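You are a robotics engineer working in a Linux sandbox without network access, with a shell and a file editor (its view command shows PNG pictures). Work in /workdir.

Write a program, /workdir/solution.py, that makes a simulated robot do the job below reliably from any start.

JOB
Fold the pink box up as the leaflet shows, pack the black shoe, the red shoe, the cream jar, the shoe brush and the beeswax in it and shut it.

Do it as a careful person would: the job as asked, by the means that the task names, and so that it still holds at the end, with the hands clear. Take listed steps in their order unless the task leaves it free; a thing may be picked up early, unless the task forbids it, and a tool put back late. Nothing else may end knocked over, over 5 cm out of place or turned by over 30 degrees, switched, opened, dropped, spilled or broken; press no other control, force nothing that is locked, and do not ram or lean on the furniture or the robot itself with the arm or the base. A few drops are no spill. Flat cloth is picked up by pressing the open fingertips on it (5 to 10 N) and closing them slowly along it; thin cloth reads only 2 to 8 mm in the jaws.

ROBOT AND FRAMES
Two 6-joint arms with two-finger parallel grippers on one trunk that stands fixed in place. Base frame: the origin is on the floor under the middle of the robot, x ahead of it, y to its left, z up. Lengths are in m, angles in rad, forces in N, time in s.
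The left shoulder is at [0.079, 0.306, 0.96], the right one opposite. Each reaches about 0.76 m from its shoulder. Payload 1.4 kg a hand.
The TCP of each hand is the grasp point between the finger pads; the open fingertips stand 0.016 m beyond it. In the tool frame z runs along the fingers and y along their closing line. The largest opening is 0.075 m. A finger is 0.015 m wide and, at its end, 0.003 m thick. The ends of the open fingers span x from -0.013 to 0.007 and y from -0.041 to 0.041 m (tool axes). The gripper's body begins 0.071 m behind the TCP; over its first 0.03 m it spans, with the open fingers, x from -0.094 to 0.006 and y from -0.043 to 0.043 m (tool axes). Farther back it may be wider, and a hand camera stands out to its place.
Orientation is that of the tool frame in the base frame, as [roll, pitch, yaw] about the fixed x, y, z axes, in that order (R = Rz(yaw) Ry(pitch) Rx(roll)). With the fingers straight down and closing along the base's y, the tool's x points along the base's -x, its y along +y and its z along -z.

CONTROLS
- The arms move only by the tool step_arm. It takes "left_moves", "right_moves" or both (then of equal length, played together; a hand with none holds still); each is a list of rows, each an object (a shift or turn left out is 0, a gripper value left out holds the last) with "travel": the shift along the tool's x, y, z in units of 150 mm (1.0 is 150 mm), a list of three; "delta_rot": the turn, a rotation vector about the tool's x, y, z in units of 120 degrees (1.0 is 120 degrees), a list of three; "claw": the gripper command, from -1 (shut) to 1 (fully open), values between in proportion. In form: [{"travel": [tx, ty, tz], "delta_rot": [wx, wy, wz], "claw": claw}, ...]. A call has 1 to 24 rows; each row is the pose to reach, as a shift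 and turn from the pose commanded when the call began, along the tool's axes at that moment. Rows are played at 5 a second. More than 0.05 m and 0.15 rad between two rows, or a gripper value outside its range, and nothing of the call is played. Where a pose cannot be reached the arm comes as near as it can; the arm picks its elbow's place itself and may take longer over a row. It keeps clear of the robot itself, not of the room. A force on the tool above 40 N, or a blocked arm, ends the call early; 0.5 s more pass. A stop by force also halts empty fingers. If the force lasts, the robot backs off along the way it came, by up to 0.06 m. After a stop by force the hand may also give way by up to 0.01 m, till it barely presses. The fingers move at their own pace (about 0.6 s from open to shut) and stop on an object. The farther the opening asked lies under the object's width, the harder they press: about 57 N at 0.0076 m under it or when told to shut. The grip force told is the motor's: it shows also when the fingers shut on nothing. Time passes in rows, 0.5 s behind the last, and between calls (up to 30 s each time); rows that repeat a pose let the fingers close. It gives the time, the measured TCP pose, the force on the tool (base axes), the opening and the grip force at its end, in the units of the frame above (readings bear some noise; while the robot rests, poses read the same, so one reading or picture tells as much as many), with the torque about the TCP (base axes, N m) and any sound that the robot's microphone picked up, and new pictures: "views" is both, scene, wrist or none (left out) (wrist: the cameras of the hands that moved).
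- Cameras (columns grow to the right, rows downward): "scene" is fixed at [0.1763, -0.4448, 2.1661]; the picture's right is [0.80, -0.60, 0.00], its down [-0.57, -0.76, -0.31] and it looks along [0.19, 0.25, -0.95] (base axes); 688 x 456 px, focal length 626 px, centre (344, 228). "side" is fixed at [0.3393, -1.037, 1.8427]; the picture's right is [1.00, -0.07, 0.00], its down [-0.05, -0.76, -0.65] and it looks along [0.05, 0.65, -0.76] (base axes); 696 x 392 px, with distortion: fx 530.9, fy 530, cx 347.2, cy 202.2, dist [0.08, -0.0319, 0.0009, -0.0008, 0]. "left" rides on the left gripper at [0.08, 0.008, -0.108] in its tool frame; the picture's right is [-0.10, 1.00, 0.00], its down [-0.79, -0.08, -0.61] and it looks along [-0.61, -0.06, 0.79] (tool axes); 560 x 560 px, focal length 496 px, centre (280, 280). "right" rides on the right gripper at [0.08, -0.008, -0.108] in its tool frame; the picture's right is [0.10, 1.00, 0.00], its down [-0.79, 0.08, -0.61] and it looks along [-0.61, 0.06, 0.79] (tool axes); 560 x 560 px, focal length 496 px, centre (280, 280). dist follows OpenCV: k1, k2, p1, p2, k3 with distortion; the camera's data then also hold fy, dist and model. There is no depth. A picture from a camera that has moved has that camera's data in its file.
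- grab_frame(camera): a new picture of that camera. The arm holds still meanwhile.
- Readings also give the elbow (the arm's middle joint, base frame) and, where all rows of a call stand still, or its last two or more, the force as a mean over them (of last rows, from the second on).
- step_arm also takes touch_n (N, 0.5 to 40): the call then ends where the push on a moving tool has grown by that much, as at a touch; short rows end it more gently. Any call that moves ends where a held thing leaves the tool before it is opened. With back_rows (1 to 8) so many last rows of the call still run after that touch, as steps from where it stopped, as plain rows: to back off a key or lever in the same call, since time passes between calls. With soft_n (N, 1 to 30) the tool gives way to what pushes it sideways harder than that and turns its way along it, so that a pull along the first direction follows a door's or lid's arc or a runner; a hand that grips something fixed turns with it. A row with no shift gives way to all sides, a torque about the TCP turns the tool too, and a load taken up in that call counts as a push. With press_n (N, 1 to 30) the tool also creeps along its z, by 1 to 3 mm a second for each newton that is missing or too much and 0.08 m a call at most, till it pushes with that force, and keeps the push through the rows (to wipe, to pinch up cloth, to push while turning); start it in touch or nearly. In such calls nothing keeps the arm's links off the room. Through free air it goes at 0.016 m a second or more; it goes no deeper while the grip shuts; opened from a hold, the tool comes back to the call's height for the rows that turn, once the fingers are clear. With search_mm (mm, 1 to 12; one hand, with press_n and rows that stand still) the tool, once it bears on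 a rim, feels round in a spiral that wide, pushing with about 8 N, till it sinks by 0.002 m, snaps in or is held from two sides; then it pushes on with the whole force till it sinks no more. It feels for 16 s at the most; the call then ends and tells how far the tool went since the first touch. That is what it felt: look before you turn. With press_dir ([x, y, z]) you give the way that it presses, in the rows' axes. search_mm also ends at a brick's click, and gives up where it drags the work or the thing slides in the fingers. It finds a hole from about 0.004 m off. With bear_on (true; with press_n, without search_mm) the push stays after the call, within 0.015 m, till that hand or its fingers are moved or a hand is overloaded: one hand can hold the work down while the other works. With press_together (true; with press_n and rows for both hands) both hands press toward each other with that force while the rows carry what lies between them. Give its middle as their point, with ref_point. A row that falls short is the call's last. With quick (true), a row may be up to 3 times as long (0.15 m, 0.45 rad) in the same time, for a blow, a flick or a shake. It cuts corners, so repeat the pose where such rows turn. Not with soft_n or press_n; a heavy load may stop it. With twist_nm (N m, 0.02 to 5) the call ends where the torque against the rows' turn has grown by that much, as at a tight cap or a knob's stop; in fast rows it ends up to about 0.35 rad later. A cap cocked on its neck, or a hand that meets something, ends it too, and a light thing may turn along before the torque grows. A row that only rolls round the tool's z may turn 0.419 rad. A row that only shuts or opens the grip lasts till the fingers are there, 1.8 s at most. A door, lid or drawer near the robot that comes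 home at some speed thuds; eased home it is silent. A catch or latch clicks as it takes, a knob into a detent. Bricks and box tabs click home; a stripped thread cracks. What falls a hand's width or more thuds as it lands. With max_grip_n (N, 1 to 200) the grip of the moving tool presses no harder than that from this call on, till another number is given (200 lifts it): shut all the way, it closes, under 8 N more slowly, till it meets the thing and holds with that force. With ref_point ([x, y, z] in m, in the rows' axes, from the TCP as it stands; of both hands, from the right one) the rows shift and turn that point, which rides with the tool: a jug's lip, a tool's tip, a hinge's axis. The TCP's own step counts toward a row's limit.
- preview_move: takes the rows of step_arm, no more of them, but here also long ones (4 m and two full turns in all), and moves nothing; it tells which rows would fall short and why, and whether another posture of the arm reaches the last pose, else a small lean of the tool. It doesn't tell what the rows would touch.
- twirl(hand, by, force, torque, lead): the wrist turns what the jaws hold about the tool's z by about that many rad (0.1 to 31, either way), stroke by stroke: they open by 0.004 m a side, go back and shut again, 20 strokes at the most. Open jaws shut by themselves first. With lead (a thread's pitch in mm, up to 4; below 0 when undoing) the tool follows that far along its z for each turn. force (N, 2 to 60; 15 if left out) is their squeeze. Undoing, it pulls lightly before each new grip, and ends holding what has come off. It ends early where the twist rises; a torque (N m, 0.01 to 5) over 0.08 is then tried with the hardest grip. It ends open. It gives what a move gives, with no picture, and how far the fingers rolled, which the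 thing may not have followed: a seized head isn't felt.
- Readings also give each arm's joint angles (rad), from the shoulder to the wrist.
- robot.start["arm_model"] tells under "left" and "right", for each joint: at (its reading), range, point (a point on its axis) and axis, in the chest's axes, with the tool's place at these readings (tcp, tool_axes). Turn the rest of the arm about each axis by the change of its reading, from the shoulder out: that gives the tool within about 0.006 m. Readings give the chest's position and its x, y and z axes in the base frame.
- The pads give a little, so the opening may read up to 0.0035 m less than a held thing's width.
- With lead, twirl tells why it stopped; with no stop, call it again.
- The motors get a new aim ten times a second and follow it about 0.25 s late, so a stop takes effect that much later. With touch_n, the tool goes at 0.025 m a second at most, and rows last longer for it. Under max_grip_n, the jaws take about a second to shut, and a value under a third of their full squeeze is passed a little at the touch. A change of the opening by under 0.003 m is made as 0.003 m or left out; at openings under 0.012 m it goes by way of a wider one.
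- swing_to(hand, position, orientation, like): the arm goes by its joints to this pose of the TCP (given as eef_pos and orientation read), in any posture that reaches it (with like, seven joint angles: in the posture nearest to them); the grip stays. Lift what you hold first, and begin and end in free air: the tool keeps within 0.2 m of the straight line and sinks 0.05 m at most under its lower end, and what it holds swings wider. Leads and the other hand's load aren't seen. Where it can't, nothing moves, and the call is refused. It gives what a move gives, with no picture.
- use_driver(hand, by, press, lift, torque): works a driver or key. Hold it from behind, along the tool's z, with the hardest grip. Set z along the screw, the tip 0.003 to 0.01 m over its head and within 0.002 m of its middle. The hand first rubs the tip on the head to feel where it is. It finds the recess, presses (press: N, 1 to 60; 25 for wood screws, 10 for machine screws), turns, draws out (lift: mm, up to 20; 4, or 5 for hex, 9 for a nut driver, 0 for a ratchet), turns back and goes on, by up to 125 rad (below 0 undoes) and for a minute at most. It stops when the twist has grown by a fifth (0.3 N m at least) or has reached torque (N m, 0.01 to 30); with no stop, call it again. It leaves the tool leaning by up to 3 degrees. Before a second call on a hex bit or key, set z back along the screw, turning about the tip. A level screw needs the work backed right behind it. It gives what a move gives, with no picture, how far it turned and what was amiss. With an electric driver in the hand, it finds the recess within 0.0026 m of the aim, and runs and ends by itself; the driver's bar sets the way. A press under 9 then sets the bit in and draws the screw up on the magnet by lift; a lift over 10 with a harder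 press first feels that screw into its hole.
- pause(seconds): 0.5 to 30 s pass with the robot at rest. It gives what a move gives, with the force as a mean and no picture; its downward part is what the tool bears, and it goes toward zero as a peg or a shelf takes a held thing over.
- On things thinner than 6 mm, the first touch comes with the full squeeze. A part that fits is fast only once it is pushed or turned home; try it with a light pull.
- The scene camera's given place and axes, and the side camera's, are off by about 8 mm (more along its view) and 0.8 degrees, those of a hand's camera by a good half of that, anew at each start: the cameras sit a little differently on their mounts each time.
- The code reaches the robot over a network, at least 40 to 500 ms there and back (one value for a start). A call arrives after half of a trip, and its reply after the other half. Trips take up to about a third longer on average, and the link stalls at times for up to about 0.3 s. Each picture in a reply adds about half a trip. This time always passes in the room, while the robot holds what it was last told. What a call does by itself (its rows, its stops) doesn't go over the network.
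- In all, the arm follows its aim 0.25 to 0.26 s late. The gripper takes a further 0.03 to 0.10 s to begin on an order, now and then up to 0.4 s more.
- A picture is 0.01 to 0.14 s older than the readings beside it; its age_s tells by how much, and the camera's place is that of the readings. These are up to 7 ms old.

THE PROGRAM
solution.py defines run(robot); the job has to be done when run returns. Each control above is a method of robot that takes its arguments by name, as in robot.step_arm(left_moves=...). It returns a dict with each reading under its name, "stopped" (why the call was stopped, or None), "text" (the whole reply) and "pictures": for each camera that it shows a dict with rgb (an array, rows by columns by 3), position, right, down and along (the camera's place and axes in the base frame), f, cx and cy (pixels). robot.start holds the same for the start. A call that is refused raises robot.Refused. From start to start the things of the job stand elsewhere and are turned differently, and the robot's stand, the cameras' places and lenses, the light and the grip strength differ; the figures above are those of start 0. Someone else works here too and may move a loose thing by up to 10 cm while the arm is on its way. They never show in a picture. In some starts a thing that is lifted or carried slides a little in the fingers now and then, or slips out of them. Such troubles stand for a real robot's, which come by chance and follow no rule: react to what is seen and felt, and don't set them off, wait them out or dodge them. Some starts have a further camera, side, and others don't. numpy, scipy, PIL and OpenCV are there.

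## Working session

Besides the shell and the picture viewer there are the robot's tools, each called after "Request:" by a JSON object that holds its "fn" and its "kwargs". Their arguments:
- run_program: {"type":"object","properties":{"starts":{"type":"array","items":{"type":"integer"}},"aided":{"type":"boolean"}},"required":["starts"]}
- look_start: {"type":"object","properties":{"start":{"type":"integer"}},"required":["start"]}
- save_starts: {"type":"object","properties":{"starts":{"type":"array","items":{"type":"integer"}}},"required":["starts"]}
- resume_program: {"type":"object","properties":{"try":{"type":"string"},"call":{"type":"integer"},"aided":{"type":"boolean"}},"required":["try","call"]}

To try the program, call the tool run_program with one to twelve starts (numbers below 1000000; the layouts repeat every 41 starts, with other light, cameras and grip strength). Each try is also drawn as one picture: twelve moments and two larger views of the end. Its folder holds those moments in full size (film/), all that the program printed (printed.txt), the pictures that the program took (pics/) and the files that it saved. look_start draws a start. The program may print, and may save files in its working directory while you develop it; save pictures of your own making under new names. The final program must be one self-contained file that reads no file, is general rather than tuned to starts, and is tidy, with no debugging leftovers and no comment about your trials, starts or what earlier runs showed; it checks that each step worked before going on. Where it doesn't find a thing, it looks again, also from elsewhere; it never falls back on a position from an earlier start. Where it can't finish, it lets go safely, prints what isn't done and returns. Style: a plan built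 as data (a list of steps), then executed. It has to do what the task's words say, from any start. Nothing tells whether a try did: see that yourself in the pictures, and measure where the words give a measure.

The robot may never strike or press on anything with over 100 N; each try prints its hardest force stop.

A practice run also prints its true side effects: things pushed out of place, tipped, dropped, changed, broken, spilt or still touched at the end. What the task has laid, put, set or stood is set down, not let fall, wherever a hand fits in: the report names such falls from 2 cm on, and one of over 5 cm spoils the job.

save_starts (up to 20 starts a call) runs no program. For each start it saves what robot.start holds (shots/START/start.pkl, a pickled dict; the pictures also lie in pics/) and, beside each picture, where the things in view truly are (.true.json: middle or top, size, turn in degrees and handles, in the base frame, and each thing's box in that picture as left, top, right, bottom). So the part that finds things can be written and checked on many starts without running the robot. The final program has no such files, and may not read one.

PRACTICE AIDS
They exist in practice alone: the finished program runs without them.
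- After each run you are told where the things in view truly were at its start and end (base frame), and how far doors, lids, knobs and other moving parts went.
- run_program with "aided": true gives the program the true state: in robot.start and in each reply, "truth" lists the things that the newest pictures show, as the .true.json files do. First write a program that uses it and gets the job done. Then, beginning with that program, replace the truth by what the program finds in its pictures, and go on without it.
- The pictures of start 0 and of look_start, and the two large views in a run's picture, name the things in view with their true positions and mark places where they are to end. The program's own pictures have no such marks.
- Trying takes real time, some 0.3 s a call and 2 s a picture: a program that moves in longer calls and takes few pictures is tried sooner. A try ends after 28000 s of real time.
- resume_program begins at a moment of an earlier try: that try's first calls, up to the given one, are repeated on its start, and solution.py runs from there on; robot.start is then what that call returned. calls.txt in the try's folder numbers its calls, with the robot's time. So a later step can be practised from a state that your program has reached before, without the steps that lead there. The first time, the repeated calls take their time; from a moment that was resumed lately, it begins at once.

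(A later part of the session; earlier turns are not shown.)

```bash
cd /workdir && cat src/j_shut.py src/i_move.py
```

```text
# ---------------------------------------------------------------- shutting the lid

class Sweep(Way):
    """The fingers' slanted edges raise the lid and hook over its rim; then their tips press it down."""

    WALL, LID, TORQUE, GAP = 41.1, 128.1, 240.0, 50.0
    RAMP, HOOK = np.array([-24.0, 0, -8]), np.array([-45.0, 0, -31])

    def __init__(self, angles, phase):
        self.frame, self.rest, self.phase = crease_frame(angles, "back wall"), angles["back wall"] + angles["lid"], phase
        self.reach, self.misfelt = 54.0, 1.5

    def at(self, spot, x, z, lean, force):
        return Pose(self.frame @ shift(x, 0, z) @ ry(lean) @ rz(180) @ DOWN @ shift(*-spot), self.GAP,
                    self.frame[:3, :3] @ (force[0], 0, force[1]), spot)

    def behind(self, angle):
        """The lid and the back wall rise as one."""
        radius, spot = self.WALL + self.LID + 1, self.RAMP + (self.HOOK - self.RAMP) * np.clip((angle - 72) / 24, 0, 1)
        need = self.TORQUE / radius * np.clip((angle - self.rest) / 25, 0, 1)
        return self.at(spot, radius * cos(angle), radius * sin(angle), np.clip(95 - angle, 0, 45), (-need * sin(angle), need * cos(angle)))

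    def hooked(self, slope):
        """Pushing down the lid keeps the box from sliding."""
        need, along = self.TORQUE / self.LID, np.interp(slope, (50, 75), (2, 5))
        force = along * cos(slope) - need * sin(slope), -along * sin(slope) - need * cos(slope)
        return self.at(self.HOOK, -(self.LID + 1) * cos(slope), self.WALL + (self.LID + 1) * sin(slope), np.interp(slope, (38, 56), (-12, 0)), force)

    def on_lid(self, slope, lean=45, back=-0.3, down=4.5):
        slope += self.misfelt * min(slope / 8, 1)
        off = CARD / 2 + FINGER_END * abs(sin(lean - slope))
        x, z = off * sin(slope) - self.reach * cos(slope), self.WALL + self.reach * sin(slope) + off * cos(slope)
        return self.at(np.array([0, 0, TIP]), x, z, lean, (back, -down))

    def feel_lid(self, lean=45):
        """The lid's slope, and how far along it the fingertips stand. They sink in a little as they press."""
        x, _, z = apply(inverse(self.frame) @ self.arm.tool(), (0, 0, TIP)) - (0, 0, self.WALL)
        off = CARD / 2 + FINGER_END * abs(sin(lean - bearing(-x, z))) - 0.19 * length(self.arm.push())
        return bearing(-x, z) - bearing(np.hypot(x, z), off) - self.misfelt, np.hypot(x, z)

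    def outline(self):
        start = self.behind(self.rest - 10)
        return [[Pose(shift(z=60) @ start.tool, self.GAP), start, self.behind(70), self.behind(98), self.hooked(78)],
                [self.hooked(56), self.hooked(36), self.on_lid(30, -12), self.on_lid(27, 15), self.on_lid(0, 0, 0, 13)],
                [self.on_lid(25), self.on_lid(7, 45, -4.5, 12)]][self.phase]


class Shoehorn(Finger):
    """The back of a finger folds the lid's flap in by its edge, and guides that down behind the front wall."""

    STAGES = ((24, 2, 56, 0.5), (24, -5, 54, 2.6), (23, -11, 52, 3.5), (21, -16, 50, 3.9))      # the lid's slope, x, z, push
    DESCENT = ((17, -16, 43, 3.9), (13, -15, 38, 3.7), (9, -14, 38, 3.2))

    def tip(self, x, z, push=0.0):
        return self.at(x + 2.7, z, 20, 60.0, (-push, 0), inner=True)

    def holds_flap(self):
        """Whether the finger is behind the front wall with the flap against it."""
        return -25 < self.place()[0] < -7.5 and self.push()[0] < -1.8

    def outline(self):
        return [self.tip(32, 95), self.tip(22, 57), self.tip(*self.STAGES[-1][1:]), self.tip(*self.DESCENT[1][1:])]


def shut_ways(angles, _):
    walls, frame = surface(angles, family("back wall") + FRONT), crease_frame(angles, "front wall")
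    horns = [Shoehorn(frame, sense, pitch) for sense in (1, -1) for pitch in (-30, -20, -10, 0, 10, 20)]
    helps = (Ways(front_pinches(-100, -70, 70, 100), surface({**angles, "back wall": 90, "lid": 12}, FRONT)), None,
             Ways(horns, surface({**angles, "back wall": 90, "lid": 77}, FRONT + ["lid", "lid flap"])))
    return [(Ways([Sweep(angles, phase)], walls), help) for phase, help in enumerate(helps)]


def lower_lid(cell, sweep, pinch):
    """Bring the lid up and over till its flap hangs just above the front wall."""
    arm, (top, start) = sweep.arm, sweep.outline()[:2]
    arm.move(top, top, top.toward(start, 0.5))
    arm.settle(1.5)
    arm.move(start, step=12)
    arm.move(*[sweep.behind(angle) for angle in np.linspace(sweep.rest - 6, 98, 18)], sweep.hooked(80), step=10)
    show("hooked", sweep)
    expect(arm.push()[2] < -1.8, "the fingers did not hook over the lid's rim")
    cell.world.set_angle("back wall", 90, 1)
    cell.world.set_angle("lid", 12, 3)
    let_go(pinch)
    park(cell, pinch.arm.hand)
    arm.move(*[sweep.hooked(slope) for slope in (74, 68, 62, 56, 52, 48, 44, 40, 36)], step=6)
    show(36, sweep)
    arm.move(*[sweep.on_lid(*stage) for stage in ((33, -12), (32, -12), (31, 0), (30, 15), (29, 30), (28, 45))], step=6)
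    show(29, sweep)
    cell.world.set_angle("lid", 62, 3)


def lead_lid(cell, sweep, horn, slope, x, z, push, within=2.0):
    """Bring the lid to a slope, with the force that this turns out to take, and the other hand to a place.

    While that pushes, the lid is not eased: the box would slide.
    """
    for _ in range(5):
        down = sweep.press + 0.7 * push
        cell.move({sweep.arm: [sweep.on_lid(slope, 45, -0.3 - max(0.75 * push, 0.38 * down - 1), down)],
                   horn.arm: [horn.tip(x, z, push)]}, step=4, turn=3)
        off = sweep.feel_lid()[0] - slope
        show(("A", slope, "%.1f %.1f" % (off, down)), sweep); show("   B", horn)  #D
        off = max(off, 0) if push else off
        sweep.press = np.clip(sweep.press + np.clip(0.45 * off, -3, 3), -2, 18)
        if abs(off) < within:
            return True
    return False


def see_lid(cell, sweep, horn):
    """Let both hands follow the box, which may have slid, and learn by how much the lid's slope is misfelt."""
    world, before, view = cell.world, cell.world.box(), cell.look(horn.arm.hand)
    world.set_angle("lid", 180 - world.angle("back wall") - sweep.feel_lid()[0], 3)
    world.doubt_box(2, 0.7)
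    trial = copy.deepcopy(world)
    if trial.see_box(view) < 0.7:
        trial = copy.deepcopy(world)
        trial.set_angle("back wall", 87, 2)
        trial.set_angle("lid", world.angle("lid") + 5, 6)
        trial.set_box(trial.box(trial.search_box(view, 32, 6, grain=4)), 6, 2)
        if trial.see_box(view, wider=(30, 20)) < 0.6:
            return
    world.state, world.covariance = trial.state, trial.covariance
    for way in (sweep, horn):
        way.follow(before, world.box())
    seen = 180 - world.angle("back wall") - world.angle("lid")
    sweep.misfelt = np.clip(sweep.misfelt + sweep.feel_lid()[0] - seen, -1, 5)


def steer_flap_in(cell, sweep, horn):
    """One hand presses the lid down while the other holds its flap in. Tells whether that has gone inside."""
    sweep.reach, sweep.press = sweep.feel_lid()[1], 3.5
    lead_lid(cell, sweep, horn, 24, 22, 57, 0, within=1.5)
    horn.arm.settle()
    for stage in horn.STAGES:
        lead_lid(cell, sweep, horn, *stage)
    for more in (1, 2):
        if horn.place()[0] > -10:
            lead_lid(cell, sweep, horn, *np.add(horn.STAGES[-1], (0, 0, 0, more)))
    inside = all(horn.holds_flap() and lead_lid(cell, sweep, horn, *stage, within=3.5) for stage in horn.DESCENT[:-1])
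    if inside:      # the lid goes on down only as far as the finger lets it
        lead_lid(cell, sweep, horn, *horn.DESCENT[-1])
    x, z = horn.place()
    horn.arm.move(horn.tip(x - 2.7, z, 1.5), horn.tip(x + 2, max(z, 52)), horn.tip(32, 75), step=5)
    show(("out", inside), sweep)
    return inside


def press_home(sweep):
    """Press the lid right down and ease off. Tells whether it stays down."""
    arm = sweep.arm
    arm.move(sweep.on_lid(4, 20, 0, 12), sweep.on_lid(0, 0, 0, 13), sweep.on_lid(0, 0, 0, 13), step=4)
    show("home", sweep)
    arm.cell.call("pause", seconds=5)
    arm.move(sweep.on_lid(0, 0, 0, 0.1), sweep.on_lid(16, 0, 0, 0.1), step=3)
    arm.cell.call("pause", seconds=3)
    show("eased", sweep)
    return arm.push()[2] > -1.5


def tuck_flap(cell, sweep, horn):
    """The lid would spring open if it were let go, so it stays under the fingers till its flap is in and holds it."""
    for _ in range(4):
        with contextlib.suppress(Stuck, cell.robot.Refused):
            travel(horn.arm, horn.outline()[0])
            see_lid(cell, sweep, horn)
            print("  lid felt", sweep.feel_lid(), "mis %.1f" % sweep.misfelt, believed(cell.world), truebox())  #D
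            if steer_flap_in(cell, sweep, horn):
                park(cell, horn.arm.hand)
                if press_home(sweep):
                    break
        sweep.arm.astray = horn.arm.astray = 0.0
        sweep.arm.move(sweep.on_lid(26, 45, -2, 3), step=4)
        if sweep.feel_lid()[0] < 16:
            break
    sweep.arm.move(Pose(shift(z=50) @ sweep.arm.goal.tool), step=8)


def shut_lid(cell, _, sweep, pinch, *later):
    world, before, horn = cell.world, cell.world.box(), later[-1]
    take_places(cell, sweep, pinch)
    horn.follow(before, world.box())
    try:
        lower_lid(cell, sweep, pinch)
        tuck_flap(cell, sweep, horn)
        for crease, angle in (("back wall", 88), ("lid", 93), ("lid flap", 86)):
            world.set_angle(crease, angle, 1.5)
        park(cell)
        view = cell.look("scene")
        find_box(world, view)
        print("  lid covers %.2f" % world.card_share(view, "lid"))  #D
        expect(world.card_share(view, "lid") > 0.95, "the lid has come open again")
    except (Stuck, cell.robot.Refused):
        world.set_angle("back wall", 50, 12)
        world.set_angle("lid", 0.6 * world.angle("lid"), 20)
        raise


# ---------------------------------------------------------------- moving the box

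def glide(stops):
    """The box's poses, at most 20 mm and 5 degrees apart, on the straight ways between places."""
    stops = np.array(stops)
    legs = [np.linspace(a, b, int(max(length((b - a)[:2]) / 20, abs(b - a)[2] / 5)) + 2)[1:] for a, b in zip(stops, stops[1:])]
    return box_at(*np.concatenate([stops[:1], *legs]).T)


def box_room(cell, boxes):
    """The room that the box has at some poses: to the fixtures, to the robot, and before it tips off the table."""
    points = apply(boxes, surface(cell.world.angles(), lowest=0)[::2])
    rooms = [cKDTree(cell.fixtures).query(points, distance_upper_bound=40)[0] - 5, distance_to(BEAM, points),
             length(points[..., :2]) - COLUMN, cell.inside_table(apply(boxes, [(0, 0, 0), (0, 55, 0)])) - 30]
    return np.min([room.min(-1) for room in rooms], 0)


class Routes:
    """The ways on which the box has room to go from where it is: straight, or by a spot on which it is turned."""

    def __init__(self, cell):
        self.cell, self.start, self.spans = cell, place_of(cell.world.box()), {}
        self.least = min(10, box_room(cell, cell.world.box()) - 2)

    def clear(self, boxes):
        return box_room(self.cell, boxes) >= self.least

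    def span(self, spot):
        """The least and the greatest turn that the box can make on a spot."""
        if spot not in self.spans:
            self.spans[spot] = 1, -1
            if self.clear(glide([self.start, (*spot, self.start[2])])).all():
                clear = self.clear(box_at(*spot, self.start[2] + np.arange(0, 361, 6)))
                self.spans[spot] = 6 - 6 * np.cumprod(clear[::-1]).sum(), 6 * np.cumprod(clear).sum() - 6
        return self.spans[spot]

    def to(self, goal):
        """The box's poses on the shortest way to a goal, if there is one."""
        start, goal, options = self.start, place_of(goal), []
        turn = wrap(goal[2] - start[2])
        for turn in (turn, turn - np.copysign(360, turn)):
            options += [(turn, None)] + [(turn, spot) for spot in itertools.product(range(250, 501, 25), range(-240, 241, 40))]

        def stops(turn, spot):
            return np.array([start] + ([(*spot, start[2]), (*spot, start[2] + turn)] if spot else []) + [(*goal[:2], start[2] + turn)])

        for turn, spot in sorted(options, key=lambda option: length(np.diff(stops(*option), axis=0) * (1, 1, 4)).sum()):
            if spot is None or self.span(spot)[0] <= turn <= self.span(spot)[1]:
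                if self.clear(glide(stops(turn, spot)[-2:])).all():
                    return glide(stops(turn, spot))


class Press:
    """Shut fingertips that press on a spot of the flat blank and take it along."""

    FORCE, DRAG = 9.0, 0.4
    SPOTS = [(panel.format(end), (sign * x, y)) for sign, end in zip((-1, 1), ENDS) for panel, x, y in (
        ("inner wall", 100, -140), ("front wall", 105, -91), ("{} front ear", 142, -94), ("{} back ear", 142, 88),
        ("back wall", 105, 88), ("{} wing", 133, 175), ("lid", 95, 130), ("lid", 95, 215), ("lid flap", 85, 252))]

    def __init__(self, arm, spot, lean):
        self.arm, self.spot, self.lean = arm, np.array([*spot, CARD]), lean

    def at(self, box, height=0.0, way=None):
        """Over the spot, or pressing on it and dragging it some way."""
        point, end = apply(box, self.spot) + (0, 0, height), np.array([-FINGER_END * np.sign(self.lean), 0, TIP])
        force = (0, 0, 0) if way is None else self.FORCE * (self.DRAG * unit(way) - (0, 0, 1))
        return Pose(shift(*point) @ upright(self.arm.hand, point, self.lean) @ shift(*-end), 0.0, force, end)

    def along(self, boxes):
        return [self.at(box, 0, way) for box, way in zip(boxes, np.gradient(apply(boxes, self.spot), axis=0))]


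def best_slide(cell, boxes):
    """The two presses that can take the blank farthest through a row of poses, and how many poses that is."""
    angles, options = cell.world.angles(), {}
    flat = [spot for panel, spot in Press.SPOTS if apply(unfold(np.eye(4), angles)[panel], (*spot, 0))[2] < 1.5]
    for hand, arm in cell.arms.items():
        presses = [Press(arm, spot, lean) for spot in flat for lean in (0, 15, 30)]
        poses = stack([stack([press.at(boxes[0], 60), *press.along(boxes)]) for press in presses])
        room, filled = sweep(arm, poses, cell.fixtures)
        room[:, 1:] = np.minimum(room[:, 1:], hand_clearance(inverse(boxes) @ poses.tool[:, 1:], poses.gap[:, 1:], surface(angles)))
        options[hand] = list(zip(presses, np.minimum.accumulate(room, 1), filled))
    pairs = []
    for (this, this_room, these), (that, that_room, those) in itertools.product(*options.values()):
        span, room = length(this.spot - that.spot), np.minimum(this_room, that_room)
        if span > 150 and room[2] > 5:
            cost = max(300 - span, 0) / 15 + (this.lean + that.lean) / 10
            pairs.append(((room > 5).sum() - 1, min(room[room > 5][-1], 12) - cost, [this, that], these, those))
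    best = (1, 0, None)
    for count, score, presses, these, those in sorted(pairs, key=lambda pair: pair[:2], reverse=True):
        if count > best[0]:
            clear = np.minimum.accumulate(between(these, those)) > 12
            best = max(best, (min(count, clear.sum() - 1), score, presses), key=lambda option: option[:2])
    return best[0], best[2]


def slide(cell, presses, boxes):
    def move(poses, **options):
        cell.move({press.arm: poses(press) for press in presses}, **options)

    park(cell)
    for press in presses:
        travel(press.arm, press.at(boxes[0], 60))
    check_box(cell, HANDS)
    move(lambda press: [press.at(boxes[0], 8)], step=20)
    move(lambda press: [press.at(boxes[0]), press.at(boxes[0], 0, np.zeros(3)), press.along(boxes)[0]], step=6)
    move(lambda press: press.along(boxes)[1:], step=11)
    cell.world.set_box(boxes[-1], 8, 3)
    move(lambda press: [press.at(boxes[-1], 0, np.zeros(3)), press.at(boxes[-1]), Pose(raised(press.arm, press.at(boxes[-1]).tool, 60))], step=12)


def best_pinch(cell, boxes, ways):
    best = (1, -np.inf, None)
    for arm in cell.arms.values():
        rooms = dict(zip(ways.ways, ways.room))
        for count, box in enumerate(boxes, 1):
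            rooms = {way: min(room, rooms[way]) for way, room, _ in ways.open_to(arm, box, cell.fixtures) if way in rooms and room > 5}
            if not rooms:
                break
            way = max(rooms, key=lambda way: rooms[way] - way.cost)
            best = max(best, (count, rooms[way] - way.cost, way.given(arm, boxes[0])), key=lambda option: option[:2])
    return best[0], best[2]


def best_carry(cell, boxes):
    """How far through a row of poses a pinch can take the box, and that pinch. The latched front wall is the best handle."""
    angles = cell.world.angles()
    sides = [f"{end} side" for end in ENDS if angles[f"{end} side"] > 75]
    if angles["inner wall"] > 80:
        count, pinch = best_pinch(cell, boxes, Ways(front_pinches(-95, -50, 0, 50, 95), np.r_[surface(angles, sides + FRONT), cell.contents()]))
        if count >= min(len(boxes), 3):
            return count, pinch
    walls = [crease_frame(angles, name) @ ry(4) @ shift(y=y, z=30 if cell.packed else 23) @ rz(90) for name in sides for y in (-35, 0, 35)]
    return best_pinch(cell, boxes, Ways(pinches(Pinch, walls), np.r_[surface(angles, sides), cell.contents()]))


def carry(cell, pinch, boxes):
    with in_place(cell, pinch) as arm:
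        take_hold(pinch)
        start = inverse(cell.world.box())
        arm.move(*[pinch.at(0, 1).moved(box @ start) for box in boxes[1:]], step=14, turn=5)
        arm.settle(1.5)
        pinch.frame = boxes[-1]
        cell.world.set_box(boxes[-1], 6, 2)
        let_go(pinch)


def bring_box(cell, goal):
    """Take the box to a goal leg by leg: by a wall if one stands, else by pressing on it."""
    for _ in range(8):
        if (apart(cell.world.box(), goal) < (10, 4)).all():
            return
        boxes = Routes(cell).to(goal)
        expect(boxes is not None, "the box has no way to where it should go")
        walled = any(cell.world.angle(f"{end} side") > 75 for end in ENDS)
        count, means = (best_carry if walled else best_slide)(cell, boxes)
        expect(count > 1, "the hands cannot move the box on")
        print("== leg", place_of(boxes[0]), place_of(boxes[count - 1]), count, "of", len(boxes), means.arm.hand if walled else [(p.spot[:2], p.lean) for p in means])  #D
        start, leg = inverse(boxes[0]), boxes[:count]
        poses = [means.at(0).moved(box @ start) for box in leg] if walled else [pose for press in means for pose in press.along(leg)]
        if not make_room(cell, Space(cell, boxes, poses)):
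            (carry if walled else slide)(cell, means, leg)
        survey(cell)
    raise Stuck("the box does not get to where it should go")
```

```bash
cd /workdir && cat lf.py && python3 lf.py 109 2>&1 | cut -c1-220 | head -70; cat ed.py; cat mk.sh
```

```text
import glob,re,sys
for run in sys.argv[1:]:
  for d in sorted(glob.glob(f'runs/{run}_start*')):
    L=open(d+'/log.txt').read().split('\n')
    for i,l in enumerate(L):
        if 'lid felt' in l:
            felt=re.findall(r'float64\(([-\d.]+)',l); g=lambda k,s:(re.findall(r' %s(-?\d+)'%k,s) or ['nan'])[0]
            prev=[x for x in L[:i] if ' miss ' in x and ' LID' in x][-1]; see=[x.split()[-1] for x in L[i-3:i] if 'see ' in x]
            print(d[5:], 'felt %.1f r%.0f'%tuple(map(float,felt)), 'seen', 180-float(g('BW',l))-float(g('LID',l)), 'F',g('FLAP',l), 'true', 180-float(g('BW',prev))-float(g('LID',prev)), 'BW',g('BW',prev),'F',g('FLAP',prev), see, L[i-1].strip()[:50]); break
109_start205 felt 28.3 r47 seen 28.0 F 71 true 35.0 BW 91 F 67 ['0.00', '0.18'] see 914 left 0.18
109_start216 felt 27.5 r42 seen 27.0 F 67 true 27.0 BW 91 F 68 ['0.98'] see 873 left 0.98
109_start217 felt 23.9 r45 seen 24.0 F 70 true 23.0 BW 91 F 68 ['0.73'] see 783 left 0.73
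109_start221 felt 27.5 r44 seen 28.0 F 68 true 27.0 BW 91 F 66 ['0.93'] see 806 right 0.93
109_start225 felt 26.1 r42 seen 26.0 F 73 true 26.0 BW 91 F 67 ['0.92'] see 754 left 0.92
109_start229 felt 27.6 r44 seen 28.0 F 71 true 27.0 BW 91 F 67 ['0.93'] see 1202 right 0.93
109_start233 felt 25.1 r43 seen 25.0 F 68 true 25.0 BW 91 F 67 ['0.98'] see 802 left 0.98
def sub(path, old, new, count=1):
    p='/workdir/src/'+path if not path.startswith('/') else path; s=open(p).read()
    assert s.count(old)>=1, (path, old[:60])
    assert count!=1 or s.count(old)==1, ('many', path, old[:60])
    open(p,'w').write(s.replace(old,new))
def between(path, a, b, new):
    p='/workdir/src/'+path; s=open(p).read(); i=s.index(a); j=s.index(b,i+1) if b else len(s)
    open(p,'w').write(s[:i]+new+s[j:])
#!/bin/bash
# ./mk.sh X.py [checkpoint.pkl ...]
cd /workdir; cat src/*.py dev.py $(echo $1 | tr , " ") > solution.py; shift
if [ -n "$1" ]; then echo "DEV.resume = []" >> solution.py; fi
for c in "$@"; do echo "DEV.resume.append('$(base64 -w0 $c)')" >> solution.py; python3 -c "import pickle;print('$c call',pickle.load(open('$c','rb'))['calls'])"; done
python3 -m py_compile solution.py
```

```bash
cd /workdir && cat t_hope.py; cat sl.py; cat dev.py | head -120
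```

```text
import sys; sys.argv=['x']
__name__='m'
exec(open('dryrun.py').read())
for n in range(41):
    R.n=n; R.start=pickle.load(open(f'/workdir/shots/{n}/start.pkl','rb')); cell=Cell(R()); truth_world(cell,n)
    for name in THINGS:
        t=Transfers(cell,name,cell.obstacles(name))
        raw=t.hope
        if raw<11: _print(n,name,place_of(cell.things[name]),'raw %.0f'%raw,'room %.0f'%max([r for a,b,_ in t.options for r,p in b.values()],default=-1),flush=True)
import re,sys,glob
# first strokes of the sides
for d in sorted(sum([glob.glob(f'runs/{r}_start*') for r in sys.argv[1:]],[])):
    L=open(d+'/log.txt').read().split('\n')
    for i,l in enumerate(L):
        if l.startswith('== DO') and 'SideStroke' in l:
            k='SL' if 'left side' in l else 'SR'
            j=next((j for j in range(i+1,len(L)) if L[j].startswith(('== DO','Setb'))),len(L)-1); seg=L[i:j+1]
            ang=lambda x:(re.findall(' '+k+r'(-?\d+)',x) or ['0'])[0]
            first=[ang(x) for x in seg if re.search(r'^\s+\d+ \d+ tip',x)]
            an=[x for x in seg if ' anch ' in x]; up=[ang(x) for x in seg if ' up tip' in x]
            a0=re.search(r'tip \[(.*?)\] P \[(.*?)\]',an[0]) if an else None
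            print(d[5:].replace('_start',':'),k,l.split('score ')[1].replace('along0, ','').replace('sense','s').replace('pitch','p').replace('SideStroke','').replace('Hold','')[:48],'|',' '.join(first),'| up',*up,'|',a0 and ' '.join((a0[1]+' ; '+a0[2]).split()),seg[-1][9:30] if seg[-1].startswith('Setb') else '')
import pickle, base64, sys, time
np.set_printoptions(precision=1, suppress=True, linewidth=200)
SHORT = {'pink box '+k: v for k, v in {'left side':'SL','right side':'SR','left front ear':'FL','right front ear':'FR','left back ear':'BL','right back ear':'BR','front wall':'FW','wall top':'WT','inner wall':'IW','back wall':'BW','lid':'LID','left lid wing':'WL','right lid wing':'WR','lid flap':'FLAP'}.items()}
class DEV: truth = {}; seen = []; calls = 0; cell = None; resume = None; stage = 0; until = 99; log = None; views = True; t0 = time.process_time()
_print = print
def print(*a, **k):
    """Everything goes to log.txt; only the outline is printed."""
    if DEV.log is None: DEV.log = open('log.txt', 'w')
    _print(*a, file=DEV.log, flush=True)
    if not str(a[0]).startswith(('  ', ' ', '==', 'CHECK')): _print(*a)
def _take(r):
    if r.get('truth'): DEV.seen = [t['name'] for t in r['truth']]
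    for t in r.get('truth') or []: DEV.truth[t['name']] = t
_call = Cell.call
def _devcall(s, name, **a):
    DEV.calls += 1; DEV.cell = s
    try: r = _call(s, name, **a)
    except s.robot.Refused as e: print('  REFUSED', DEV.calls, name, str(e)[:200]); raise
    _take(r)
    for l in r['text'].split('\n'):
        if name != 'preview_move' and not l.startswith(('left_', 'right_', 'time', 'chest', 'taken', 'stops so far', 'left joints allow', 'right joints allow')) and l.strip(): print('  !!', DEV.calls, l[:200])
    return r
Cell.call = _devcall
_look = Cell.look
def _devlook(s, camera):
    v = _look(s, camera); w = s.world
    if DEV.views: pickle.dump(dict(camera=camera, focal=v.focal, centre=v.centre, mount=v.mount, joints=getattr(v, 'joints', None), gap=getattr(v, 'gap', None), state=w.state, cov=w.covariance.astype(np.float64), truth=dict(DEV.truth), seen=DEV.seen, call=DEV.calls, things=dict(s.things), packed=dict(s.packed), png=cv2.imencode('.png', v.raw)[1]), open('view_%04d.pkl' % DEV.calls, 'wb'))
    return v
Cell.look = _devlook
_vinit = View.__init__
def _devview(s, camera, picture, arm=None): _vinit(s, camera, picture, arm); s.raw = picture['rgb']
View.__init__ = _devview
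_see_box = World.see_box
def _devsee(s, view, *a, **k):
    r = _see_box(s, view, *a, **k); print('    see', DEV.calls, view.camera, '%.2f' % r); return r
World.see_box = _devsee
def now(name):
    k = 'pink box '+name.replace(' wing', ' lid wing'); return DEV.truth[k]['now'] if k in DEV.seen else np.nan
def hinges(): return ' '.join('%s%.0f' % (v, DEV.truth[k]['now']) for k, v in SHORT.items() if k in DEV.seen and abs(DEV.truth[k]['now']) > 1.5)
def believed(w): return ' '.join('%s%.0f' % (v, w.angle(k[9:].replace('lid wing', 'wing'))) for k, v in SHORT.items() if abs(w.angle(k[9:].replace('lid wing', 'wing'))) > 1.5)
def truebox():
    b = DEV.truth.get('pink box'); return '%.0f %.0f z%.0f yaw%.0f t%s' % (*np.array(b['centre'])*1000, b['yaw'], b['tilt']) if b else ''
def thing_errors(cell):
    poses = {**cell.things, **{n: cell.world.box() @ p for n, p in cell.packed.items()}}
    return ' '.join('%s%s' % (n[:3], np.round(p[:2, 3] - np.array(DEV.truth[n]['centre'][:2]) * 1000).astype(int)) for n, p in poses.items() if n in DEV.seen)
def checkpoint(cell, name):
    d = dict(world=cell.world.__dict__, arms={h: {k: (v.__dict__ if k == 'goal' else v) for k, v in a.__dict__.items() if k not in ('cell', 'sent')} for h, a in cell.arms.items()}, calls=DEV.calls, time=cell.readings['time'], stage=DEV.stage, truth=DEV.truth, extra={k: v for k, v in cell.__dict__.items() if k not in ('robot', 'readings', 'world', 'arms')})
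    pickle.dump(d, open('ck_%s.pkl' % name, 'wb')); print('CHECKPOINT', name, 'call', DEV.calls, 't%.0f' % cell.readings['time'], 'cpu%.0f' % (time.process_time() - DEV.t0))
def begin(robot):
    _take(robot.start); cell = Cell(robot); DEV.cell = cell
    if DEV.resume:
        d = min((pickle.loads(base64.b64decode(r)) for r in DEV.resume), key=lambda d: abs(d.get('time', 0) - robot.start['time']) * ('time' in d) + sum(1000 * abs(np.array(t['centre']) - d['truth'][t['name']]['centre']).sum() for t in robot.start.get('truth') or [] if 'centre' in t and t['name'] in d['truth'])); cell.world.__dict__.update(d['world']); DEV.calls = d['calls']; DEV.stage = d.get('stage', 0); DEV.truth = {**d['truth'], **DEV.truth}; cell.__dict__.update(d['extra'])
        for h, a in d['arms'].items():
            g = Pose(None); g.__dict__.update(a['goal']); cell.arms[h].__dict__.update(a, goal=g)
    return cell
def skip(cell, index, title):
    if index < DEV.stage or index > DEV.until: return True
    DEV.stage = index; print('== STAGE', index, title)
_easiest = easiest_first
def _deveasiest(cell, steps):
    checkpoint(cell, '%04d' % DEV.calls); return _easiest(cell, steps)
PLAN = [(t, _deveasiest if a is _easiest else a, s) for t, a, s in PLAN]
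def note(step, score, ways):
    def par(way): return type(way).__name__ + ' ' + way.arm.hand[0] + str({k: round(float(v)) for k, v in way.__dict__.items() if k in ('sense', 'pitch', 'along', 'ahead', 'skew')}).replace("'", '').replace(': ', '') + ('%s c%.0f' % (way.kind, way.cost) if hasattr(way, 'kind') else '')
    print('== DO', step.name, 'score %.0f' % score, 'at', DEV.cell.world.state[:3], *map(par, ways))
def show(tag, f):
    if hasattr(f, 'place'): print(' ', DEV.calls, tag, 'tip', f.place(), 'P', f.arm.push() @ f.frame[:3,:3], 'g%.1f/%.0f' % (f.arm.gap(), f.arm.reading('grasp_force')), hinges())
    else: print(' ', DEV.calls, tag, 'miss', (f.arm.tool()-f.arm.goal.tool)[:3,3], 'P', f.arm.push(), 'g%.1f/%.0f' % (f.arm.gap(), f.arm.reading('grasp_force')), hinges())
```

```bash
cd /workdir && for r in 104 105 106 107 108 109; do for d in runs/${r}_start*; do echo "$d: $(grep -E 'pinched|pushed|click' $d/log.txt | sed -E 's/.*(pinched|pushed[^)]*\)).*tip (\[[^]]*\]) P (\[[^]]*\]) (g[^ ]*).*FW([0-9]+) WT([0-9]+) IW([0-9]+).*/\1 \2 \4 \5,\6,\7/; s/.*heard.*/CLICK/' | tr -s ' ' | tr '\n' '|' | cut -c1-330)"; done; done 2>/dev/null | head -70
```

```text
runs/104_start0: pinched [-0.3 2.4] g8 90,71,110|pushed', 15, 31.8) [-0.8 12.2] g9 90,78,103|CLICK|pushed', 13, 12.0) [-0.7 1.5] g9 90,82,98|
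runs/104_start13: pinched [-2.2 -0.2] g8 90,71,109|CLICK|pushed', 15, 20.0) [-1.5 7.8] g9 90,80,100|
runs/104_start21: pinched [-1.4 5. ] g8 90,69,111|pushed', 15, 11.9) [-3.6 2.2] g14 90,70,102|pinched [-1.7 1.5] g9 90,70,110|pushed', 13, 10.4) [-2.3 -1.7] g12 90,70,107|pinched [-1.3 -1.6] g8 90,70,110|pushed', 16, 24.0) [-1.3 8.9] g9 90,73,108|CLICK|pushed', 14, 16.5) [-0.9 7.7] g9 90,80,101|
runs/104_start22: pinched [-0.1 5.6] g8 90,68,112|pushed', 15, 9.6) [-1.2 -0.5] g12 90,70,106|pinched [-0.2 -0.2] g8 90,70,110|CLICK|pushed', 13, 12.0) [-0.4 -0. ] g9 90,81,100|
runs/104_start3: pinched [-0.4 7.8] g8 90,71,110|CLICK|pushed', 15, 14.5) [-0.7 1. ] g9 90,82,99|
runs/104_start4: pinched [-1.4 5.8] g8 90,71,109|CLICK|pushed', 15, 11.2) [-1.5 0.8] g9 90,83,98|
runs/104_start7: pinched [0.1 8.2] g8 90,67,113|pushed', 15, 18.5) [-1.7 0.7] g12 90,70,105|pinched [-0.1 1.1] g8 90,70,110|CLICK|pushed', 13, 11.8) [-0. 1.1] g9 90,82,99|
runs/104_start8: 
runs/105_start3: 
runs/106_start104: pinched [-1.2 6.2] g8.8/27 90,77,104|pushed', 15, 32.0) [-1.8 11.4] g8.8/32 90,80,101|CLICK|pushed', 13, 11.9) [-1.4 -0. ] g9.2/12 90,83,98|
runs/106_start109: pinched [0.1 9.1] g8.4/55 90,71,110|CLICK|pushed', 15, 12.4) [-0.3 1.7] g9.2/12 90,83,98|
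runs/106_start116: pinched [-0.8 2.3] g8.5/44 90,72,109|CLICK|pushed', 15, 26.5) [-0.7 11.9] g8.9/26 90,80,101|
runs/106_start120: pinched [-1. 14.4] g8.6/48 90,72,108|CLICK|pushed', 15, 25.9) [-1.8 10.1] g8.9/26 90,80,101|
runs/106_start83: pinched [-1.4 6.9] g8.4/51 90,70,110|CLICK|pushed', 15, 12.8) [-1.4 -0.9] g9.1/13 90,82,98|
runs/106_start85: pinched [ 0.1 10.4] g8.3/53 90,69,111|pushed', 15, 11.2) [-2.2 1.4] g12.9/11 89,70,104|pinched [-0.4 1.2] g8.6/44 90,72,109|CLICK|pushed', 13, 24.0) [-0.5 9.8] g8.9/24 90,80,101|
runs/106_start91: 
runs/106_start97: pinched [-1.2 7.5] g8.3/58 90,68,112|pushed', 15, 12.9) [-3.5 6.7] g13.7/13 90,71,101|pinched [-0.9 6.3] g8.6/33 90,70,110|CLICK|pushed', 13, 16.0) [-1.1 9.4] g9.4/16 90,80,100|
runs/107_start125: pinched [-2.3 5.9] g8.4/55 90,69,111|pushed', 15, 8.9) [-5.3 -1. ] g13.5/9 89,71,103|pinched [-3.3 -0.7] g8.7/27 90,71,110|CLICK|pushed', 13, 13.0) [-2.4 -0.6] g9.2/13 90,82,99|
runs/107_start127: pinched [0.3 2.2] g8.5/34 90,71,110|CLICK|pushed', 15, 22.1) [ 0. 10.3] g9.0/22 90,80,101|
runs/107_start128: pinched [13.4 3.8] g0.0/43 91,22,3|pushed', 15, 43.0) [13. 4.1] g0.0/43 91,23,4|pushed', 13, 39.7) [12.7 4.1] g0.0/40 91,22,3|pushed', 16, 16.9) [11.9 3.9] g0.0/17 92,22,3|pushed', 14, 36.9) [11.2 4. ] g0.0/37 93,21,3|pushed', 18, 38.1) [10.9 3.7] g0.0/38 93,21,2|pushed', 12, 26.4) [10.2 3.7] g0.0/26 94,20,2|Setback: the inner w
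runs/107_start129: pinched [0.2 3.2] g8.3/54 90,78,103|CLICK|pushed', 15, 15.3) [-0.2 4.5] g9.3/15 90,82,99|
runs/107_start130: pinched [0.6 6.1] g8.4/58 90,69,111|pushed', 15, 9.4) [-2.1 1. ] g14.0/9 89,71,102|pinched [0.2 1.5] g8.6/34 90,70,110|CLICK|pushed', 13, 19.4) [-0. 12.] g9.0/19 90,80,101|
runs/107_start131: pinched [-1.1 3.3] g8.2/57 90,69,111|pushed', 15, 16.0) [-2.3 -1.1] g11.2/16 90,69,107|pinched [-1. -0.5] g8.5/47 90,71,109|CLICK|pushed', 13, 16.9) [-1.2 8.9] g9.2/17 90,80,100|
runs/107_start132:  469 pinched tip [2.8 2.1] P [ 0.1 0.6 -20.7] g0.0/42 SR66 FL144 FR142 BR89 FW104 WT7| 472 ('pushed', 15, 33.9) tip [2.5 2.2] P [ -0. 0.7 -20.7] g0.0/34 SR66 FL146 FR142 BR89 FW105 WT8| 475 ('pushed', 13, 36.1) tip [2.7 2.1] P [ -0. 0.6 -20.7] g0.0/36 SR65 FL145 FR141 BR89 FW105 WT7| 478 ('pushed', 16, 24.3) tip [2.3 2.1] P [ -0
runs/107_start133: pinched [-0.9 5.6] g8.4/54 90,70,111|pushed', 15, 10.1) [-3.1 -0.2] g14.0/10 89,71,102|pinched [-1. 0.2] g8.4/58 90,70,110|pushed', 13, 10.1) [-3.4 -0.3] g15.1/10 89,72,100|pinched [-0.5 -0.1] g8.9/24 90,71,109|CLICK|pushed', 16, 18.5) [-0.4 9.3] g8.9/18 90,80,101|
runs/107_start135: pinched [-3.3 33. ] g0.0/43 86,97,2|pushed', 15, 26.8) [-3.4 33.3] g0.0/27 84,98,3|pushed', 13, 18.7) [-4.2 33.1] g0.0/19 83,98,3|pushed', 16, 9.6) [-4.2 32.9] g0.0/10 79,98,5|pushed', 14, 2.6) [-2.3 33.1] g0.0/3 81,98,3|pushed', 18, 26.5) [-4.5 32.8] g0.0/26 84,98,3|pushed', 12, 0.5) [-2.6 33.3] g0.0/0 82,98,2|Setback: the inne
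runs/107_start136: pinched [-2. 7.1] g8.5/44 90,70,110|CLICK|pushed', 15, 12.8) [-2.1 -0.4] g9.2/13 90,83,98|
runs/107_start144: pinched [-0.6 5. ] g8.3/60 90,69,111|pushed', 15, 9.0) [-2.5 0.9] g13.1/9 89,70,104|pinched [-0.9 1. ] g8.6/38 90,69,111|pushed', 13, 9.6) [-2.8 1. ] g13.8/10 89,71,103|pinched [-0.5 0.9] g8.6/38 90,70,110|pushed', 16, 11.2) [-1.1 0.7] g10.6/11 90,70,108|pinched [-0.4 1. ] g8.6/45 90,70,110|CLICK|pushed', 14, 24.9) [-0.6 10.8] g
runs/107_start160: 
runs/108_start127: pinched [-0.8 11.3] g8.7/32 90,72,108|CLICK|pushed', 15, 12.2) [-1.3 0.5] g9.2/12 90,83,98|
runs/108_start128: pinched [-1.7 7.4] g8.1/56 90,68,112|pushed', 15, 9.9) [-3.6 0.5] g12.9/10 89,70,104|pinched [-1.6 1.2] g8.5/51 90,70,110|CLICK|pushed', 13, 10.4) [-1.7 0.9] g9.2/10 90,83,98|
runs/108_start132: pinched [-1. 3.6] g8.8/24 90,74,107|CLICK|pushed', 15, 19.4) [-1.4 8.8] g9.1/19 90,80,101|
runs/108_start135: pinched [-0.7 7.5] g8.5/56 90,70,111|pushed', 15, 9.8) [-2.6 -0.4] g13.9/10 89,71,102|pinched [-0.4 0.2] g8.5/40 90,71,109|CLICK|pushed', 13, 11.1) [-0.1 -0.2] g9.2/11 90,82,98|
runs/108_start137: pinched [0.4 6.4] g8.6/30 90,70,110|CLICK|pushed', 15, 12.3) [-0.3 1.2] g9.2/12 90,82,99|
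runs/108_start139: pinched [-4.6 13.9] g12.0/38 90,71,101|CLICK|pushed', 15, 17.9) [-2.1 4.6] g9.2/18 90,80,100|
runs/108_start140: pinched [-4.8 14.2] g12.7/40 90,72,98|pushed', 15, 14.4) [-6.1 8. ] g15.4/14 89,75,93|pinched [-2.9 7. ] g8.4/50 90,72,109|CLICK|pushed', 13, 22.2) [-2.6 6.5] g8.9/22 90,80,100|
runs/108_start142: pinched [-2.1 -0.4] g8.7/37 90,72,108|CLICK|pushed', 15, 20.5) [-2.2 8.8] g9.1/20 90,80,101|
runs/108_start143: pinched [-1.8 13.6] g8.6/39 90,70,110|pushed', 15, 16.0) [-4.5 8. ] g14.1/16 90,72,98|pinched [-2.1 7.6] g8.6/43 90,70,110|pushed', 13, 9.2) [-4.2 -0.8] g14.4/9 89,72,101|pinched [-1.7 -0.4] g8.6/27 90,70,110|CLICK|pushed', 16, 18.5) [-1.6 6.7] g9.0/18 90,80,100|
runs/108_start146: pinched [-2.3 4. ] g8.6/34 90,72,108|CLICK|pushed', 15, 10.2) [-2.3 0.3] g9.2/10 90,82,98|
runs/108_start185: pinched [-1.1 3.7] g8.5/39 90,69,111|pushed', 15, 13.1) [-3.6 4.2] g14.6/13 90,72,99|pinched [-1.1 3.9] g8.3/60 90,69,111|pushed', 13, 11.4) [-3.2 -0.1] g14.9/11 89,73,99|pinched [-0.6 0.3] g8.3/61 90,71,109|pushed', 16, 27.7) [-0.4 10.7] g8.8/28 90,73,107|pushed', 14, 30.4) [-0.5 11.8] g8.8/30 90,77,104|CLICK|pushed', 18, 15.3)
runs/108_start201: pinched [-2.3 5.3] g8.3/58 90,66,114|pushed', 15, 18.2) [-3.8 -0.8] g12.0/18 90,70,106|pinched [-2. -0.7] g8.5/38 90,69,111|pushed', 13, 35.8) [-2.1 2.3] g8.5/36 90,71,109|CLICK|pushed', 16, 18.1) [-2.6 8.4] g9.2/18 90,80,101|
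runs/109_start205: pinched [-1. 5.2] g8.5/40 90,70,110|pushed', 15, 12.5) [-3.7 2.9] g14.1/12 90,71,101|pinched [-1. 0.9] g8.5/41 90,69,111|pushed', 13, 8.7) [-3. -0.9] g14.1/9 89,71,102|pinched [-0.4 -0.5] g8.7/26 90,71,109|CLICK|pushed', 16, 19.0) [-0.5 8.4] g9.0/19 90,80,101|
runs/109_start216: pinched [-1. 15.7] g8.4/55 90,70,110|pushed', 15, 25.2) [-0.3 11.6] g8.7/25 90,76,104|CLICK|pushed', 13, 10.1) [-0.2 1.2] g9.1/10 90,82,98|
runs/109_start217: pinched [0.3 6.2] g8.3/48 90,70,111|pushed', 15, 9.6) [-1.8 0.2] g13.9/10 89,71,102|pinched [0.4 0.6] g8.6/29 90,71,110|CLICK|pushed', 13, 11.5) [0.3 0.6] g9.2/12 91,82,98|
runs/109_start221: pinched [-0.1 7.3] g8.3/53 90,69,111|pushed', 15, 8.7) [-2.9 1.2] g13.3/9 89,70,104|pinched [-0.6 1.5] g8.6/34 90,70,110|CLICK|pushed', 13, 20.4) [-0.7 8.7] g9.0/20 90,80,100|
runs/109_start225: pinched [-2.1 9.3] g8.6/44 90,71,109|CLICK|pushed', 15, 17.8) [-1.8 7.6] g9.0/18 90,80,100|
runs/109_start226: pinched [-0. 7.2] g8.3/60 90,69,111|pushed', 15, 17.0) [-1.9 0.9] g12.3/17 90,70,105|pinched [-0.2 1. ] g8.5/40 90,70,110|pushed', 13, 9.8) [-2.3 0.8] g14.1/10 89,72,101|pinched [0. 0.9] g8.4/46 90,69,111|pushed', 16, 17.5) [-2.3 0.7] g13.0/18 89,70,104|pinched [-0.2 1. ] g8.7/29 90,70,110|pushed', 14, 19.1) [-1. 0.9] g10.6/19 9
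runs/109_start228: pinched [-1.1 2.8] g8.4/53 90,70,110|CLICK|pushed', 15, 11.2) [-1.3 0.7] g9.2/11 90,83,98|
runs/109_start229: pinched [-1. 2.9] g8.4/51 90,69,111|pushed', 15, 10.5) [-2.8 -1.2] g13.6/10 89,71,103|pinched [-1. -1.4] g8.6/35 90,70,110|CLICK|pushed', 13, 19.0) [-0.9 7.8] g9.0/19 90,80,100|
runs/109_start230: pinched [-0.8 3.6] g8.6/34 90,70,110|pushed', 15, 11.6) [-3. 4.4] g13.6/12 90,71,102|pinched [-0.7 3.6] g8.7/28 90,71,109|CLICK|pushed', 13, 15.3) [-0.7 9.4] g9.1/15 90,80,101|
runs/109_start231: 
runs/109_start233: pinched [-3. 12.1] g8.4/41 90,70,110|CLICK|pushed', 15, 13.3) [-2.6 0.7] g9.1/13 90,83,98|
runs/109_start242: pinched [-1.7 0.7] g8.6/32 90,72,109|CLICK|pushed', 15, 10.9) [-1.2 -1. ] g9.4/11 90,82,98|
```

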